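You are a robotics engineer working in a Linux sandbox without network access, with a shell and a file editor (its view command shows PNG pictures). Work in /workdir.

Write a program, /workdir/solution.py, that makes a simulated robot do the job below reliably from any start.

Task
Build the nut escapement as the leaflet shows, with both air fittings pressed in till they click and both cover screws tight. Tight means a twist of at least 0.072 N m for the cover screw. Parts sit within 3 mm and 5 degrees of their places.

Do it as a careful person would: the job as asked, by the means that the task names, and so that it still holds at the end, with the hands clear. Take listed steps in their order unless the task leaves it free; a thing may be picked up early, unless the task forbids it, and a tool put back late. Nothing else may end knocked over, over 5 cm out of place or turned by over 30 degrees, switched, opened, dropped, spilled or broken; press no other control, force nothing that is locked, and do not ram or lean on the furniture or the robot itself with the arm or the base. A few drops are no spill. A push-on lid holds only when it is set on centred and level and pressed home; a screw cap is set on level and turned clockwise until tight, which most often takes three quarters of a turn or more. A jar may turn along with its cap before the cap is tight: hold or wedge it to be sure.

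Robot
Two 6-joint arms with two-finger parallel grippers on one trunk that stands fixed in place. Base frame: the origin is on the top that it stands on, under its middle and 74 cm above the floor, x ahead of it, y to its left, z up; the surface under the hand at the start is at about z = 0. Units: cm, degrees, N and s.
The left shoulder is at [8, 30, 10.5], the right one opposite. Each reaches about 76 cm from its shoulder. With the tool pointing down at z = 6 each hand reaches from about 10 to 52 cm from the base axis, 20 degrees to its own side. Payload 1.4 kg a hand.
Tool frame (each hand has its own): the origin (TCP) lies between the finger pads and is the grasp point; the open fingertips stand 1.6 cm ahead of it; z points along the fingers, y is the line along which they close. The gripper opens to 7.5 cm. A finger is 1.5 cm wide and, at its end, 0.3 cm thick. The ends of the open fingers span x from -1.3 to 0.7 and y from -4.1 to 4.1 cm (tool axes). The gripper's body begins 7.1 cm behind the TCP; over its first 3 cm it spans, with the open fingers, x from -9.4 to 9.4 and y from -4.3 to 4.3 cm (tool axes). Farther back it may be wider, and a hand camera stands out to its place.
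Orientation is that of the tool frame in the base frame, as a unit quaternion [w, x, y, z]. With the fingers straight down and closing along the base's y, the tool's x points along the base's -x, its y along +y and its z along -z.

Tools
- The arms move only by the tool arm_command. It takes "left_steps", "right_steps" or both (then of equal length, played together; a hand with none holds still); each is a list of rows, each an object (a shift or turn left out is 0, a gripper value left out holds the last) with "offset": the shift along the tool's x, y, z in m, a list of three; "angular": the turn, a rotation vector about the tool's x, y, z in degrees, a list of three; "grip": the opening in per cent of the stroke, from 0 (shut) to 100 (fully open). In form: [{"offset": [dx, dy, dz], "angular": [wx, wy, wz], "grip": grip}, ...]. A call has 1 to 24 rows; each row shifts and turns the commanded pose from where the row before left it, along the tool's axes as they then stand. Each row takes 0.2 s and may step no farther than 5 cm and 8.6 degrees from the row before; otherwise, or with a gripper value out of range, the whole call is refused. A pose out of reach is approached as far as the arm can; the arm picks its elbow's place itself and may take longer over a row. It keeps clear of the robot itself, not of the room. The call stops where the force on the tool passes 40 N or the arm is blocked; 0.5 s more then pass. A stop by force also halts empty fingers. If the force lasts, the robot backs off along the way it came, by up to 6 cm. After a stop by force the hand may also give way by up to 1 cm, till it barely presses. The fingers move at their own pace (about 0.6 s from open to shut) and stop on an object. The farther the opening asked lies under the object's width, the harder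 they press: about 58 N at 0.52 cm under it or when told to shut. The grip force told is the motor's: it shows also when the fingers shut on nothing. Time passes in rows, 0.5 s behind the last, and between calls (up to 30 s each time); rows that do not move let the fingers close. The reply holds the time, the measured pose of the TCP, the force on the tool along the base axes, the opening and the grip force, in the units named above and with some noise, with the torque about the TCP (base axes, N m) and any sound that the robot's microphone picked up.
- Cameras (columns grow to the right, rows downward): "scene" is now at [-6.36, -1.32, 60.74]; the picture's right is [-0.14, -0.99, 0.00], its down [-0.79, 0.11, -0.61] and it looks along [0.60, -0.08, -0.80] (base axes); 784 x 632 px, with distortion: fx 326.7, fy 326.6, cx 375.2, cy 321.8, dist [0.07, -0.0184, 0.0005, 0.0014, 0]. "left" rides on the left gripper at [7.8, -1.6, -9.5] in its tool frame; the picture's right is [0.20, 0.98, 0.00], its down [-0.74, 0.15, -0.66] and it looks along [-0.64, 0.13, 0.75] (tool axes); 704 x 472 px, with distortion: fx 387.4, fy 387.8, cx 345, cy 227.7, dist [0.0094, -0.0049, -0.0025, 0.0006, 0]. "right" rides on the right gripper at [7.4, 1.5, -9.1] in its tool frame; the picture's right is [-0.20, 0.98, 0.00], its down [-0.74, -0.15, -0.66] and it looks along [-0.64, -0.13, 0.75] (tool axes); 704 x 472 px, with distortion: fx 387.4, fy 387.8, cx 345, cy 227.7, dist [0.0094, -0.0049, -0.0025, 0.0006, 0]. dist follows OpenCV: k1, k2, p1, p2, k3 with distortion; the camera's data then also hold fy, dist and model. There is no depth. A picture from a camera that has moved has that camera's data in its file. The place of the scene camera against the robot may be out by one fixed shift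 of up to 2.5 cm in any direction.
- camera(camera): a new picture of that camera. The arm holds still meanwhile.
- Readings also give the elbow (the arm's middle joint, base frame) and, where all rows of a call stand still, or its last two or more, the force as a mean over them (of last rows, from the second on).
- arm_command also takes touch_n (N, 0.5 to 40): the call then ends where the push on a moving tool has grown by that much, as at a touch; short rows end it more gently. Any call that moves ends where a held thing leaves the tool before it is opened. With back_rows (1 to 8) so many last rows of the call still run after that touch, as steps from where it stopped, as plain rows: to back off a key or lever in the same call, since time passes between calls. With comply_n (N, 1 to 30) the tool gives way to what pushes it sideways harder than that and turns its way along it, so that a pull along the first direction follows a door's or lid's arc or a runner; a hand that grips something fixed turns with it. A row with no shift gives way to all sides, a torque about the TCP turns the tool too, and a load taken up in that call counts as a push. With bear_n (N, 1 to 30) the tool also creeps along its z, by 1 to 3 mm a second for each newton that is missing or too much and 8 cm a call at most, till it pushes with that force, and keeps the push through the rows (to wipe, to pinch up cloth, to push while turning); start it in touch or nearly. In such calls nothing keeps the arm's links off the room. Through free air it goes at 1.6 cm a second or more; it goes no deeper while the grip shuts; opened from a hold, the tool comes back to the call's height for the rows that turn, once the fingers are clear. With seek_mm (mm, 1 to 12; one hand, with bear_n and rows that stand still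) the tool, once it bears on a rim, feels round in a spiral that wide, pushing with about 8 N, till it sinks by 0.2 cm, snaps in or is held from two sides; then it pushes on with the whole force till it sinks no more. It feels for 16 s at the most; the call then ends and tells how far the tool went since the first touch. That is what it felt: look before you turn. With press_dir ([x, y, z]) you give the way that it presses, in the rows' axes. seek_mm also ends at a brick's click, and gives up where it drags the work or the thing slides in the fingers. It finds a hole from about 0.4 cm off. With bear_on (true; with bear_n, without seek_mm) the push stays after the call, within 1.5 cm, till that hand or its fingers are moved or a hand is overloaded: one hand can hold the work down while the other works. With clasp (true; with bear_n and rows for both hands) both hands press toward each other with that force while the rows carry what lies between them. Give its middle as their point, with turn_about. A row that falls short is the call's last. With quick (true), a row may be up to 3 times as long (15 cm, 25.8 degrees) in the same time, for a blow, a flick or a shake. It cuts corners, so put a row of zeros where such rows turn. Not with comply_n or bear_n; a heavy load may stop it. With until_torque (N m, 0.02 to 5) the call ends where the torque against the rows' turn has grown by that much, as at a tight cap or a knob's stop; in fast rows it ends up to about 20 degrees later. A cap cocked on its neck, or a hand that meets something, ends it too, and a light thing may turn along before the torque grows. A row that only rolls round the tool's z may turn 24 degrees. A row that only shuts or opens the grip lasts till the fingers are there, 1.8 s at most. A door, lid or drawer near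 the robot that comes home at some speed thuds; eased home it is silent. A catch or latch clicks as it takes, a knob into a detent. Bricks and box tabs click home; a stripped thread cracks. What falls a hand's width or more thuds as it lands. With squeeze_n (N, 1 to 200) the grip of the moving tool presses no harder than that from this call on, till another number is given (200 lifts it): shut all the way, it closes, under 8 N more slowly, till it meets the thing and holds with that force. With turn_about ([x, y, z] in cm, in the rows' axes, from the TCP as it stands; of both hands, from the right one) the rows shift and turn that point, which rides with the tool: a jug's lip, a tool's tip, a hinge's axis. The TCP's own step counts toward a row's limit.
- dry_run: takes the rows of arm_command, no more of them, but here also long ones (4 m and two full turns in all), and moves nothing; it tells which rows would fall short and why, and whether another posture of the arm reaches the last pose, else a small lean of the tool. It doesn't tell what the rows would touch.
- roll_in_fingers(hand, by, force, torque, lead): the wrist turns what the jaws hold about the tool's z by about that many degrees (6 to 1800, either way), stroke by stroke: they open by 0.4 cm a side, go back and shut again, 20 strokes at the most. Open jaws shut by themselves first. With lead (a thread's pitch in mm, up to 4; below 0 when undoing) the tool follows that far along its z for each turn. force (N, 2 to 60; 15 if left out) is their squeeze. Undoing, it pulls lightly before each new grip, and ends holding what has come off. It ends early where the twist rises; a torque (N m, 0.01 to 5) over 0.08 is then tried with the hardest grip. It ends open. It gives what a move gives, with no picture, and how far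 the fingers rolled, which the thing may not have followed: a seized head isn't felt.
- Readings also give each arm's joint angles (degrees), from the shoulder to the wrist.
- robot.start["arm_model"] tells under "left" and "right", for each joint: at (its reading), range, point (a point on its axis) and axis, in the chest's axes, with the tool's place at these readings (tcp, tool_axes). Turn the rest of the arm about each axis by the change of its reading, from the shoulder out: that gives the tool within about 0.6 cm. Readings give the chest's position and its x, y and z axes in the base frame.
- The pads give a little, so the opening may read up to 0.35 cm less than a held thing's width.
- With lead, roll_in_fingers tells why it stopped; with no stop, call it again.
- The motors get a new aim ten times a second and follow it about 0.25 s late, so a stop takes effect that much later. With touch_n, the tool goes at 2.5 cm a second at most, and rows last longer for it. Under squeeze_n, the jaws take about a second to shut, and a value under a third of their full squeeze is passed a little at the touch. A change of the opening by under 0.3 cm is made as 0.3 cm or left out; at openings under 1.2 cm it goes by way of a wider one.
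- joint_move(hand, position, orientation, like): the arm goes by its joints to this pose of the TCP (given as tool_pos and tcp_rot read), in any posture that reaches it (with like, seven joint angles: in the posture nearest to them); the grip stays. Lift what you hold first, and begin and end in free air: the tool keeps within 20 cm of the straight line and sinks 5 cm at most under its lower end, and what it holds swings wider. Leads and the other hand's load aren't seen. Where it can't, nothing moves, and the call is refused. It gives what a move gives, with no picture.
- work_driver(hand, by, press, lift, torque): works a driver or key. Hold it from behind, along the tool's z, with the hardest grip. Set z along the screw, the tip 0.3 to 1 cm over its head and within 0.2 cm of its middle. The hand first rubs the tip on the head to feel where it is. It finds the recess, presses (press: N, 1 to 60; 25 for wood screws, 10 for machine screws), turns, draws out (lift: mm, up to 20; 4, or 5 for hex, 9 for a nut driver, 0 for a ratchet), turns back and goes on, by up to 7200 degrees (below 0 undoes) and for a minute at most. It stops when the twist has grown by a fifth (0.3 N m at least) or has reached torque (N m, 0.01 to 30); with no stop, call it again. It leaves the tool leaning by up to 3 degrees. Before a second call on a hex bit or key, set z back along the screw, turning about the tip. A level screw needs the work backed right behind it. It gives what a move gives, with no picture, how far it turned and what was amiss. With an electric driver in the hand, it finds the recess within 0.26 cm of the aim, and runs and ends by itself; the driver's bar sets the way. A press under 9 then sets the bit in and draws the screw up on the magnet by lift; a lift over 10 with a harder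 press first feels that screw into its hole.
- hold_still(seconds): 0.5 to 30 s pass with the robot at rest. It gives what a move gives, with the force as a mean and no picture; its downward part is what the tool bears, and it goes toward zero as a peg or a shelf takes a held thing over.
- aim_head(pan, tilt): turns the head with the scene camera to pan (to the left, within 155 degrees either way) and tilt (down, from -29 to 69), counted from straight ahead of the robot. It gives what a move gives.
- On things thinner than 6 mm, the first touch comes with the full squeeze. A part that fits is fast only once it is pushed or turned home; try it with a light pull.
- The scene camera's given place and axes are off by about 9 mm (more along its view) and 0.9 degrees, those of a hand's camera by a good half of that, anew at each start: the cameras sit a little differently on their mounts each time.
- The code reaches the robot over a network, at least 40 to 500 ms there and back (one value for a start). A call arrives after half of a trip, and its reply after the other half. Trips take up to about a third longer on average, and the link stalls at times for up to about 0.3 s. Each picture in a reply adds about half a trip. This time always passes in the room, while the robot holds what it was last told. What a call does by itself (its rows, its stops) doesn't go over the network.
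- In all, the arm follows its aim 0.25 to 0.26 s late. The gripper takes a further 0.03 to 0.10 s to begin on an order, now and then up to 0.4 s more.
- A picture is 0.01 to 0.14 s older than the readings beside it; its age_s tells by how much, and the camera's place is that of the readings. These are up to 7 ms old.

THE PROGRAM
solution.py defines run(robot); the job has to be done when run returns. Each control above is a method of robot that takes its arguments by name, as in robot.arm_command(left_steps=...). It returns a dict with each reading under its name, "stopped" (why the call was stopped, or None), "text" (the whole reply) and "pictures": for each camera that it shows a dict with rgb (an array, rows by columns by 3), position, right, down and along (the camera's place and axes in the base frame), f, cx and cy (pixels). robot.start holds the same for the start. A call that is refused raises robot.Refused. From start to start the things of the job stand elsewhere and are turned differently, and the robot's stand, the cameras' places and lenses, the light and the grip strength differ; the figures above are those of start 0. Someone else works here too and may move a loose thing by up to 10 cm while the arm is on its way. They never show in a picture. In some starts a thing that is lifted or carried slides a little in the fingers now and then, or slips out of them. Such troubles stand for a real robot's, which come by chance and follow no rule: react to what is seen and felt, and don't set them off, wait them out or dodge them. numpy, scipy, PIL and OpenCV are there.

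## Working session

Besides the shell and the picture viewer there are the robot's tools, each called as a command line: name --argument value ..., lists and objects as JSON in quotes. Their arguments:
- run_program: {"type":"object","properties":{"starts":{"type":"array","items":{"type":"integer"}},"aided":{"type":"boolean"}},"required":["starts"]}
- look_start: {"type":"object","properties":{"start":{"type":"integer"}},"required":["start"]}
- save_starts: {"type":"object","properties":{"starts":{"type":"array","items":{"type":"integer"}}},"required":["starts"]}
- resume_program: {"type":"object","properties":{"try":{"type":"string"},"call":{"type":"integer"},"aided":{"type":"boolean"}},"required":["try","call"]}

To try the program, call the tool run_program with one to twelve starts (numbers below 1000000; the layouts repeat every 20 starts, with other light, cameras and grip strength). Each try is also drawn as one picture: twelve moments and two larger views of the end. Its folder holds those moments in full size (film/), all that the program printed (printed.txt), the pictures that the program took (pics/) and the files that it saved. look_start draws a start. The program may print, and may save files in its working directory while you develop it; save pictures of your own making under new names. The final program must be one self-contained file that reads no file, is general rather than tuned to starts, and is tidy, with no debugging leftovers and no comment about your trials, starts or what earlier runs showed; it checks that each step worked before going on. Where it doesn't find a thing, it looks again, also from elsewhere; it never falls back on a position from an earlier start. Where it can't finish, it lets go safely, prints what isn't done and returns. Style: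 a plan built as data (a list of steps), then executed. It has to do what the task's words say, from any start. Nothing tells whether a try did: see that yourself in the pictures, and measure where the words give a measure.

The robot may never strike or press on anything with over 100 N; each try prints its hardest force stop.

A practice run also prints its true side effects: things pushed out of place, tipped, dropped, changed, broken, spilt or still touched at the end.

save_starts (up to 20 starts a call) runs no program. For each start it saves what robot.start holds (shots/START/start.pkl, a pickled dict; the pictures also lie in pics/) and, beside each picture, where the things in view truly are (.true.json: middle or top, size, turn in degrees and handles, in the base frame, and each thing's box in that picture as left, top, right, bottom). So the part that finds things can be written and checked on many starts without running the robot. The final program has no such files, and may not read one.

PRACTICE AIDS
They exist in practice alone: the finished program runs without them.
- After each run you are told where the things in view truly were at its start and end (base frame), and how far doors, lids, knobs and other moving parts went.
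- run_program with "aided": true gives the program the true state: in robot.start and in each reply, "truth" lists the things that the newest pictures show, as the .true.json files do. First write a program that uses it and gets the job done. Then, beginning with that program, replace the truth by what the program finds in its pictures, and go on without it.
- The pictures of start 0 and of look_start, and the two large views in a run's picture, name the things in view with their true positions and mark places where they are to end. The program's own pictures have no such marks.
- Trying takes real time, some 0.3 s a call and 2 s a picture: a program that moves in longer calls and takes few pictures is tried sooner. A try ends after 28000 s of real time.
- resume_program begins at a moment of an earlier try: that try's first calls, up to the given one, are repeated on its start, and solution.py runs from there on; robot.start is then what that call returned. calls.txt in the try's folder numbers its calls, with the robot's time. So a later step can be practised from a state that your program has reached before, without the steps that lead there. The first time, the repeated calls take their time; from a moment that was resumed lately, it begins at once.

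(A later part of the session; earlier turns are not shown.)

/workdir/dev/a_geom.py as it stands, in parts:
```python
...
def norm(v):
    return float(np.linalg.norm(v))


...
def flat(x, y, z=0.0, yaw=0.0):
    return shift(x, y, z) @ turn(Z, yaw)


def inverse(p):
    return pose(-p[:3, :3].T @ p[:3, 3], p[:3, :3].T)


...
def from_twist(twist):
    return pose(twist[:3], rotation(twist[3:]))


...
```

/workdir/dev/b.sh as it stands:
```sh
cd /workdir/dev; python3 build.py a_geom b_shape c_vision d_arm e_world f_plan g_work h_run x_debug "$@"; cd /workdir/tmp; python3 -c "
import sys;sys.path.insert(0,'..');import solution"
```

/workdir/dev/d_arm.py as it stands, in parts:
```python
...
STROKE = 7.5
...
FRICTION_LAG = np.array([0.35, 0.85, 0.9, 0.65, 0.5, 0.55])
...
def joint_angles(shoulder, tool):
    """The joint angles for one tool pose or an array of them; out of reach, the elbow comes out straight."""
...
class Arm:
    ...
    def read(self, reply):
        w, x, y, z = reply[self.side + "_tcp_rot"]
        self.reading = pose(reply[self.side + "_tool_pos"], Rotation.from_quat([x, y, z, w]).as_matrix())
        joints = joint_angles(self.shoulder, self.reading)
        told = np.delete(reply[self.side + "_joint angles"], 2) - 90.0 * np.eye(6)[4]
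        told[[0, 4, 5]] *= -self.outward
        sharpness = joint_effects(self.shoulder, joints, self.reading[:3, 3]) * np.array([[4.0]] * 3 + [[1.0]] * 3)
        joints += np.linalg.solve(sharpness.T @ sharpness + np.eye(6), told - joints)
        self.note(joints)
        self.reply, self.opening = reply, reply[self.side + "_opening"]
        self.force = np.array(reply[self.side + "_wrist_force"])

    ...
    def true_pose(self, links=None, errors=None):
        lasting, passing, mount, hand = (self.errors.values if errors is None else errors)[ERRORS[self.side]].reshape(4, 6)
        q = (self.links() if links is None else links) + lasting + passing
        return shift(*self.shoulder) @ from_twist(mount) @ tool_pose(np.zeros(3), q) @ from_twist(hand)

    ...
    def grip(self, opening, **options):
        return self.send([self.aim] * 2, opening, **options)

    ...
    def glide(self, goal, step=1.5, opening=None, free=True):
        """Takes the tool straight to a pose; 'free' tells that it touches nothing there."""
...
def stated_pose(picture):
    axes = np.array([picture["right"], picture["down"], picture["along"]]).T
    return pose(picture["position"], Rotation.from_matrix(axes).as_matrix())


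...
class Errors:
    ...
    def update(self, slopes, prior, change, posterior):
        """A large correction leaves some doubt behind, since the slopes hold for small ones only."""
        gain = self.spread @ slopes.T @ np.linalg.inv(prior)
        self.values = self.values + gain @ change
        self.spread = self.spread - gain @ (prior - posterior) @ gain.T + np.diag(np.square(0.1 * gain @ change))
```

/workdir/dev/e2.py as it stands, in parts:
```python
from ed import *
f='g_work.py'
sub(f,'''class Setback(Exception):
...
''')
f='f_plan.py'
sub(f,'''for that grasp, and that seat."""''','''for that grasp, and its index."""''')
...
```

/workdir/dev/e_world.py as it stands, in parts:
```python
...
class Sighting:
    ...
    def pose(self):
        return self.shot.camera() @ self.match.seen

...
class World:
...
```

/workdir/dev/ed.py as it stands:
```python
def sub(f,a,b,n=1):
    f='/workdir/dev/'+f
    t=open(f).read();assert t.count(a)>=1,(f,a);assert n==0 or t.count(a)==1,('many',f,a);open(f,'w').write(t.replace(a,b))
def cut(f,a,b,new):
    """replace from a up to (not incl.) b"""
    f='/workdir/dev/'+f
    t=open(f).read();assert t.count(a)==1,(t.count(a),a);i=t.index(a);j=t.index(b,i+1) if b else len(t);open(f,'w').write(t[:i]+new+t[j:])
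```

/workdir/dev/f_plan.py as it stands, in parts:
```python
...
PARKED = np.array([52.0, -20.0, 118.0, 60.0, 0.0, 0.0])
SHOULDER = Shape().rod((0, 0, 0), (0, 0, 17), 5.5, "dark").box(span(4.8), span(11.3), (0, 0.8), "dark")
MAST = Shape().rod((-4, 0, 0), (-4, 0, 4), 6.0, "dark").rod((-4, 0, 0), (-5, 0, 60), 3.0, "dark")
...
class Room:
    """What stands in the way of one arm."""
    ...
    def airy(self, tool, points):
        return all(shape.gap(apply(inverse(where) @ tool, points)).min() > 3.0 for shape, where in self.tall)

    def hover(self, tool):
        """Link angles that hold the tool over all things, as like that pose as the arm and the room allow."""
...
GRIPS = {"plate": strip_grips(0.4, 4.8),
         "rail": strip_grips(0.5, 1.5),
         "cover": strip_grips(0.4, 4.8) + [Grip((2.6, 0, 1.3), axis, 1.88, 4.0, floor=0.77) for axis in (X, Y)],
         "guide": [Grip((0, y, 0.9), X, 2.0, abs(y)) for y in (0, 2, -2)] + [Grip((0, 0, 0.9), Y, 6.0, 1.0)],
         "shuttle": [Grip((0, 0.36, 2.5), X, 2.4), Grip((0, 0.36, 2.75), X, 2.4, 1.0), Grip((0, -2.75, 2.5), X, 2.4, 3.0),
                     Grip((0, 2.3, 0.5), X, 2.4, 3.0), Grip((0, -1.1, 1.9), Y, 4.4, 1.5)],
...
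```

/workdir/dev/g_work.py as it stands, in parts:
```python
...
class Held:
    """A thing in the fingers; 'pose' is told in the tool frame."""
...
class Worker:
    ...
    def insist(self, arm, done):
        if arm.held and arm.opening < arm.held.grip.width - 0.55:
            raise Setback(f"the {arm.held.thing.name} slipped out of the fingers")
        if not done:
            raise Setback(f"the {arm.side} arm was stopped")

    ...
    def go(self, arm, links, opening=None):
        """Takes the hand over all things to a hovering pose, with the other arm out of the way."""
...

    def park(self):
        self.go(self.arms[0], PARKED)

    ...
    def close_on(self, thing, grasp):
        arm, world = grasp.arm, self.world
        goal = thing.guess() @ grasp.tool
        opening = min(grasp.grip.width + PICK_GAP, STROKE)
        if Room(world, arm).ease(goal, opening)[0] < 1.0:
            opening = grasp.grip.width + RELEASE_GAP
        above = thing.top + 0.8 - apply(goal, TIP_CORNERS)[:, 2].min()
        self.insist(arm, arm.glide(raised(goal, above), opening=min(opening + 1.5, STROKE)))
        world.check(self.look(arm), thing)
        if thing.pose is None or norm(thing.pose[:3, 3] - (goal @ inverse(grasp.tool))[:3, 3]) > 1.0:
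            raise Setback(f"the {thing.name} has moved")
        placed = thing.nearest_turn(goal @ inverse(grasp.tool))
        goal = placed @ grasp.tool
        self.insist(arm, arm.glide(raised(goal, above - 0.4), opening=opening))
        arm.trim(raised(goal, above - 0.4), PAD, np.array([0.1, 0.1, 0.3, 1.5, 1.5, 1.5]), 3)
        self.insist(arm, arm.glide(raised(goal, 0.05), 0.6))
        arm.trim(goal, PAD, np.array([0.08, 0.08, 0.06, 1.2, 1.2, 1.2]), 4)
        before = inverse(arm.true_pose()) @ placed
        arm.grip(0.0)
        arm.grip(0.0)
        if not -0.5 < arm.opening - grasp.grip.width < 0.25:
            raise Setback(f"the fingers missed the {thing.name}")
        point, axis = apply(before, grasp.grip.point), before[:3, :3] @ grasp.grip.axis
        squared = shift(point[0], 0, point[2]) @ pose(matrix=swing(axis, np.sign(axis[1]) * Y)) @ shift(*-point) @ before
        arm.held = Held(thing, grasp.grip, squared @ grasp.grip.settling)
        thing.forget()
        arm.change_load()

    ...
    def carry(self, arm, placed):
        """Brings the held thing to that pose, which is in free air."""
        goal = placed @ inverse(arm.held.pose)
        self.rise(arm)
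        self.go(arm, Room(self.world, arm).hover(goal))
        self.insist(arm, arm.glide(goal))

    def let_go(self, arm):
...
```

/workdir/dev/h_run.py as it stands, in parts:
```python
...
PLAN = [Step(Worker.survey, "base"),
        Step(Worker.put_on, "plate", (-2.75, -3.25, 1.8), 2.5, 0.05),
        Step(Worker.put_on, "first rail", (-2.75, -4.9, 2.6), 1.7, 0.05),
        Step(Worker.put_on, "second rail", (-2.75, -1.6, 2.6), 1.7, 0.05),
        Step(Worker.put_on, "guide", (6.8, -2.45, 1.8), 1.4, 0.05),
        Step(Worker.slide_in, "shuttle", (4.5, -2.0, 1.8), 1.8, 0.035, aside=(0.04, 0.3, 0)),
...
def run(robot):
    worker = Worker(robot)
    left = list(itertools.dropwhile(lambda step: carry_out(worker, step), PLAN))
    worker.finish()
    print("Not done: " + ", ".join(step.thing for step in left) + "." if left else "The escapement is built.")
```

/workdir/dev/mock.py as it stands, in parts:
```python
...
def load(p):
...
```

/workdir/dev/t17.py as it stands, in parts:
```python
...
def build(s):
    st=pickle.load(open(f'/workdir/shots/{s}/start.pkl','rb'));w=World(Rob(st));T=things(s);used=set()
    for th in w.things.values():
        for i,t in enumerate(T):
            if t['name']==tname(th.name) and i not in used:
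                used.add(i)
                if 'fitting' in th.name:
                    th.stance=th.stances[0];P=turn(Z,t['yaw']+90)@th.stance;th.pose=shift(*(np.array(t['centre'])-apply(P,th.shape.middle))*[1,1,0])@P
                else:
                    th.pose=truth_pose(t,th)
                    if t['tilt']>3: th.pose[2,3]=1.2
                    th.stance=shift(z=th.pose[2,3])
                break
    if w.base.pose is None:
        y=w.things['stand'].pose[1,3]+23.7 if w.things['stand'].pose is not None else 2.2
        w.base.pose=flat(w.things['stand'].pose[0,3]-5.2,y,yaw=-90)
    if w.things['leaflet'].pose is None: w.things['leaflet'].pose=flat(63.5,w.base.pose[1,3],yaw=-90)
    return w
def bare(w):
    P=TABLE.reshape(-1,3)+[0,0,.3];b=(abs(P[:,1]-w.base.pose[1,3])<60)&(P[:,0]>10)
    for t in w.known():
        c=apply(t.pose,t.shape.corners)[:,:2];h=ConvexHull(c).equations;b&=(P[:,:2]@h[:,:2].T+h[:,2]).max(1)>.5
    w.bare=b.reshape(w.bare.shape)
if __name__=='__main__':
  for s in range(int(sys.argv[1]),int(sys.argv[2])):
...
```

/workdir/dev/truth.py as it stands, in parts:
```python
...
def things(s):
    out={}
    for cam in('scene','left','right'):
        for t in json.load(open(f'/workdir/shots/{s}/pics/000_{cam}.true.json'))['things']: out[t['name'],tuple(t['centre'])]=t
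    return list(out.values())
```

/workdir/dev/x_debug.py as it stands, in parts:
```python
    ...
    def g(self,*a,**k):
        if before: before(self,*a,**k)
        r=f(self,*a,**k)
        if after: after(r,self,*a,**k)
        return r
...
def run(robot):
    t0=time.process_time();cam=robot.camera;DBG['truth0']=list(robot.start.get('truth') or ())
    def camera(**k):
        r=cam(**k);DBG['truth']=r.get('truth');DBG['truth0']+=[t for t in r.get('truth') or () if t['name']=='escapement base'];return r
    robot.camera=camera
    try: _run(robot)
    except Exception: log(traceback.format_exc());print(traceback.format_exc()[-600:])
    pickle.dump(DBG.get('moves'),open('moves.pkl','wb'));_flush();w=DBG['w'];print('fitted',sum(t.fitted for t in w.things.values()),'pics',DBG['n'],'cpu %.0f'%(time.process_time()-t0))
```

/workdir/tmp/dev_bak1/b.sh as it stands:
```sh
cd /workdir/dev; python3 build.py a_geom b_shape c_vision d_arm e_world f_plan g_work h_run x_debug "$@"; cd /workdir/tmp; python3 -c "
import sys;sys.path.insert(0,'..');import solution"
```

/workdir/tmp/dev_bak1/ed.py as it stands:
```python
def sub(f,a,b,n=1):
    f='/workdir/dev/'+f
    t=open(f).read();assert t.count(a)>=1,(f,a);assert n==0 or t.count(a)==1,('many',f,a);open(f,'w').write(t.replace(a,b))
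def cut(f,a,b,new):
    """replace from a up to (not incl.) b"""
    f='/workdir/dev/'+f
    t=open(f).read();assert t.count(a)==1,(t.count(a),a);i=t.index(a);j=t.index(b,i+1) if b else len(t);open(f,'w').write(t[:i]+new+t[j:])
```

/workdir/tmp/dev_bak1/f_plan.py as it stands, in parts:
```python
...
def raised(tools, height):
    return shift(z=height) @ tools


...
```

View /workdir/tmp/a.png

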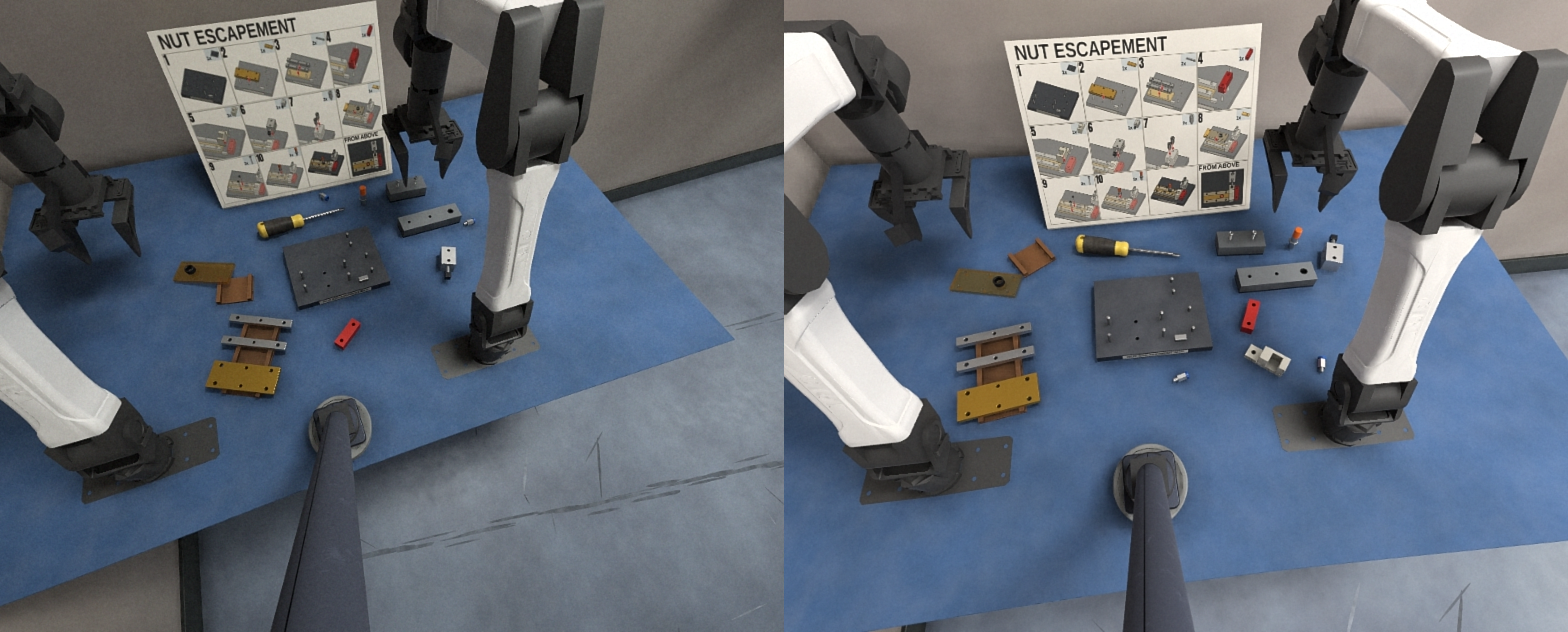

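```bash
cd /workdir/dev; grep -h "seen leaflet" ../runs/0[12]*/log.txt | awk '{print $5,$6,$7,$8,$9,$10,$11}' | sort | uniq | awk 'NR%5==0' | head -12
cat > e3.py <<'E'
from ed import *
sub('f_plan.py','(0, 0, 17), 5.5, "dark").box','(0, 0, 17), 4.6, "dark").box')
sub('f_plan.py','.min() > 3.0 for shape, where in self.tall','.min() > 3.5 for shape, where in self.tall')
f='g_work.py'
sub(f,'''    def park(self):''','''    def descend(self, arm, goal, opening=None):
        """Takes the hovering hand over a pose in free air, and then down to it."""
        offset = (arm.true_pose() - goal)[:3, 3]
        if norm(offset[:2]) > 2.5 and offset[2] > 1.5:
            self.insist(arm, arm.glide(raised(goal, offset[2] - 1.0)))
        self.insist(arm, arm.glide(goal, opening=opening))

    def park(self):''')
sub(f,'''        self.insist(arm, arm.glide(raised(goal, above), opening=min(opening + 1.5, STROKE)))''','''        self.descend(arm, raised(goal, above), min(opening + 1.5, STROKE))''')
sub(f,'''        self.go(arm, Room(self.world, arm).hover(goal))
        self.insist(arm, arm.glide(goal))
''','''        self.go(arm, Room(self.world, arm).hover(goal))
        self.descend(arm, goal)
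''')
sub('t17.py','flat(63.5,','flat(66.5,')
E
python3 e3.py; python3 t17.py 12 13 & python3 t17.py 19 20; wait
```

```text
[61.07 -8.01 13.43] yaw -87 tilt 0
[62.1 -3.83 13.36] yaw -89 tilt 0
[62.12 10.36 13.45] yaw -92 tilt 0
[62.72 -7.06 13.45] yaw -88 tilt 0
[63.24 -6.05 13.4 ] yaw -90 tilt
[64.07 14.26 13.41] yaw -86 tilt 0
[64.49 0.34 13.47] yaw -88 tilt 0
[64.58 -0.79 13.52] yaw -93 tilt 0
[64.7 -0.8 13.51] yaw -92 tilt 0
[65.23 -0.01 13.49] yaw -88 tilt 0
[66.65 -3.26 13.34] yaw -89 tilt 0
[66.8 -5.09 13.34] yaw -90 tilt 0
12 -8 pla:R10 rai:R10 rai:R10 gui:R0 shu:R10 cyl:R0 fit:R20>L40 fit:R0>R40 cov:L10 scr:R10 scr:R10 sen:R10 6s
19 -3 pla:R20 rai:L10 rai:L0 gui:R0 shu:R20 cyl:R0 fit:R30>R40 fit:L40 cov:L0 scr:R10 scr:R10 sen:R10 7s
```

```bash
cd /workdir/dev; cat > fake.py <<'E'
# control-flow smoke test: ideal kinematic robot, vision replaced by beliefs
from t17 import *
import h_run,g_work,random
from h_run import *
class Fake:
    class Refused(Exception): pass
    def __init__(s,st):
        s.start=st;s.t=0;s.P={};s.op={'left':7.5,'right':7.5};s.width=0;s.say='';s.mz=.05;s.calls=0;s.slip=0
        for k in s.op:
            w,x,y,z=st[k+'_tcp_rot'];s.P[k]=pose(st[k+'_tool_pos'],Rotation.from_quat([x,y,z,w]).as_matrix())
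        s.cam={k:inverse(s.P[k])@stated_pose(st['pictures'][k]) for k in s.op}
    def reply(s,stopped=None):
        r={'time':s.t,'stopped':stopped,'text':'x '+s.say};s.say='';s.calls+=1
        for k,o in(('left',1),('right',-1)):
            P=s.P[k];x,y,z,w=Rotation.from_matrix(P[:3,:3]).as_quat();q=joint_angles(s.sh[k],P);q[[0,4,5]]*=-o;q[4]+=90
            r.update({k+'_tool_pos':P[:3,3].tolist(),k+'_tcp_rot':[w,x,y,z],k+'_joint angles':np.insert(q,2,0),k+'_opening':s.op[k],k+'_wrist_force':[0,0,0],k+'_moment':[0,0,s.mz]})
        return r
    def arm_command(s,**a):
        for k in s.op:
            rows=a.get(k+'_steps',());assert len(rows)<=24
            for row in rows:
                assert norm(row['offset'])<=.05 and norm(row['angular'])<=8.6,row
                s.P[k]=s.P[k]@from_twist(np.r_[np.array(row['offset'])*100,row['angular']]);s.t+=.2
                if 'grip' in row: s.op[k]=max(row['grip']*.075,s.width*(row['grip']<5))
            if rows and any(x.held and x.side==k for x in s.w.arms) and random.random()<s.slip: s.op[k]=0;return s.reply('left the tool')
        s.t+=.8;return s.reply()
    def joint_move(s,hand,position,orientation):
        w,x,y,z=orientation;s.P[hand]=pose(position,Rotation.from_quat([x,y,z,w]).as_matrix());return s.reply()
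    def dry_run(s,**a): return {'text':'every row is in reach'}
    def aim_head(s,**a): return s.reply()
    def camera(s,camera):
        p=dict(s.start['pictures'][camera])
        if camera!='scene':
            C=s.P[camera]@s.cam[camera];p.update(position=C[:3,3],right=C[:3,0],down=C[:3,1],along=C[:3,2])
        return {'pictures':{camera:p},'text':''}
import d_arm
d_arm.FRICTION_LAG[:]=.001;d_arm.AZIMUTH_PLAY=0.
def go(lay,slip=0):
    R=Fake(pickle.load(open(f'/workdir/shots/{lay}/start.pkl','rb')));R.slip=slip;B=build(lay)
    for n,t in B.things.items():
        if t.pose is None and n.split()[-1] in GRIPS: t.pose,t.stance=flat(20,B.base.pose[1,3]-14)@t.stable[0],t.stable[0]
    def survey(k,step):
        R.w=w=k.world;R.sh={a.side:a.shoulder for a in w.arms}
        for n,t in B.things.items(): w.things[n].pose,w.things[n].stance=t.pose,t.stance
        bare(w);k.park()
    PLAN[0].skill=survey
    def review(w,shot,wanted=None):
        if wanted.pose is None: wanted.pose,wanted.stance=flat(20,w.base.pose[1,3]-14,0,random.random()*360)@wanted.stable[0],wanted.stable[0]
        wanted.confirmed=True;bare(w)
    World.review=review;World.check=lambda *a:None;World.locate_base=lambda *a:True;World.locate_fitted=lambda *a:None
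    World.shows=lambda w,shot,th,seat:(True,seat) if th.pose is not None else (False,None);Held.measure=lambda *a:None
    if not hasattr(Worker,'_c'): Worker._c,Worker._p,Worker._t=Worker.close_on,Worker.press,Worker.twist
    def close_on(k,th,g): R.width=g.grip.width;k._c(th,g)
    def press(k,arm): R.say='heard: snap';k._p(arm)
    def twist(k,arm,tools):
        R.width=.88;R.mz=.25 if arm.opening<1 else .05;return k._t(arm,tools)
    Worker.close_on,Worker.press,Worker.twist=close_on,press,twist
    g_work.log=lambda *a:None;g_work.DBG={'screw':lambda *a:0}
    t0=time.time();run(R);print(lay,'t',round(R.t),'calls',R.calls,'cpu %.0f'%(time.time()-t0),flush=True)
if __name__=='__main__':
    for a in sys.argv[2:]: go(int(a),float(sys.argv[1]))
E
python3 fake.py 0 19 2>&1 | tail -20 & python3 fake.py 0.02 12 2>&1 | tail -30; wait
```

```text
Traceback (most recent call last):
  File "/workdir/dev/fake.py", line 61, in <module>
    for a in sys.argv[2:]: go(int(a),float(sys.argv[1]))
                           ~~^^^^^^^^^^^^^^^^^^^^^^^^^^^
  File "/workdir/dev/fake.py", line 59, in go
    t0=time.time();run(R);print(lay,'t',round(R.t),'calls',R.calls,'cpu %.0f'%(time.time()-t0),flush=True)
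                   ~~~^^^
  File "/workdir/dev/h_run.py", line 48, in run
    left = list(itertools.dropwhile(lambda step: carry_out(worker, step), PLAN))
  File "/workdir/dev/h_run.py", line 48, in <lambda>
    left = list(itertools.dropwhile(lambda step: carry_out(worker, step), PLAN))
                                                 ~~~~~~~~~^^^^^^^^^^^^^^
  File "/workdir/dev/h_run.py", line 39, in carry_out
    step.skill(worker, step)
    ~~~~~~~~~~^^^^^^^^^^^^^^
  File "/workdir/dev/g_work.py", line 462, in screw_in
    twists += [twist] * (sure and left < 0.01)
              ~~~~~~~~^~~~~~~~~~~~~~~~~~~~~~~~
TypeError: can't multiply sequence by non-int of type 'numpy.bool'
Setback: the cylinder slipped out of the fingers.
Setback: the first fitting slipped out of the fingers.
Traceback (most recent call last):
  File "/workdir/dev/fake.py", line 61, in <module>
    for a in sys.argv[2:]: go(int(a),float(sys.argv[1]))
                           ~~^^^^^^^^^^^^^^^^^^^^^^^^^^^
  File "/workdir/dev/fake.py", line 59, in go
    t0=time.time();run(R);print(lay,'t',round(R.t),'calls',R.calls,'cpu %.0f'%(time.time()-t0),flush=True)
                   ~~~^^^
  File "/workdir/dev/h_run.py", line 48, in run
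    left = list(itertools.dropwhile(lambda step: carry_out(worker, step), PLAN))
  File "/workdir/dev/h_run.py", line 48, in <lambda>
    left = list(itertools.dropwhile(lambda step: carry_out(worker, step), PLAN))
                                                 ~~~~~~~~~^^^^^^^^^^^^^^
  File "/workdir/dev/h_run.py", line 39, in carry_out
    step.skill(worker, step)
    ~~~~~~~~~~^^^^^^^^^^^^^^
  File "/workdir/dev/g_work.py", line 462, in screw_in
    twists += [twist] * (sure and left < 0.01)
              ~~~~~~~~^~~~~~~~~~~~~~~~~~~~~~~~
TypeError: can't multiply sequence by non-int of type 'numpy.bool'
```

```bash
cd /workdir/dev; python3 - <<'E'
from ed import *
sub('g_work.py','''            twists += [twist] * (sure and left < 0.01)
''','''            if sure and left < 0.01:
                twists.append(twist)
''')
E
python3 fake.py 0 19 15 2>&1 | tail -20 & python3 fake.py 0.03 12 16 2>&1 | tail -30; wait; sh b.sh
```

```text
The escapement is built.
19 t 1022 calls 513 cpu 18
The escapement is built.
15 t 1077 calls 532 cpu 17
Setback: the first fitting slipped out of the fingers.
Setback: the first screw slipped out of the fingers.
The escapement is built.
12 t 1122 calls 569 cpu 22
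Setback: the first fitting slipped out of the fingers.
Setback: the first fitting slipped out of the fingers.
Setback: the first fitting slipped out of the fingers.
Setback: the first fitting slipped out of the fingers.
The escapement is built.
16 t 1158 calls 579 cpu 30
```

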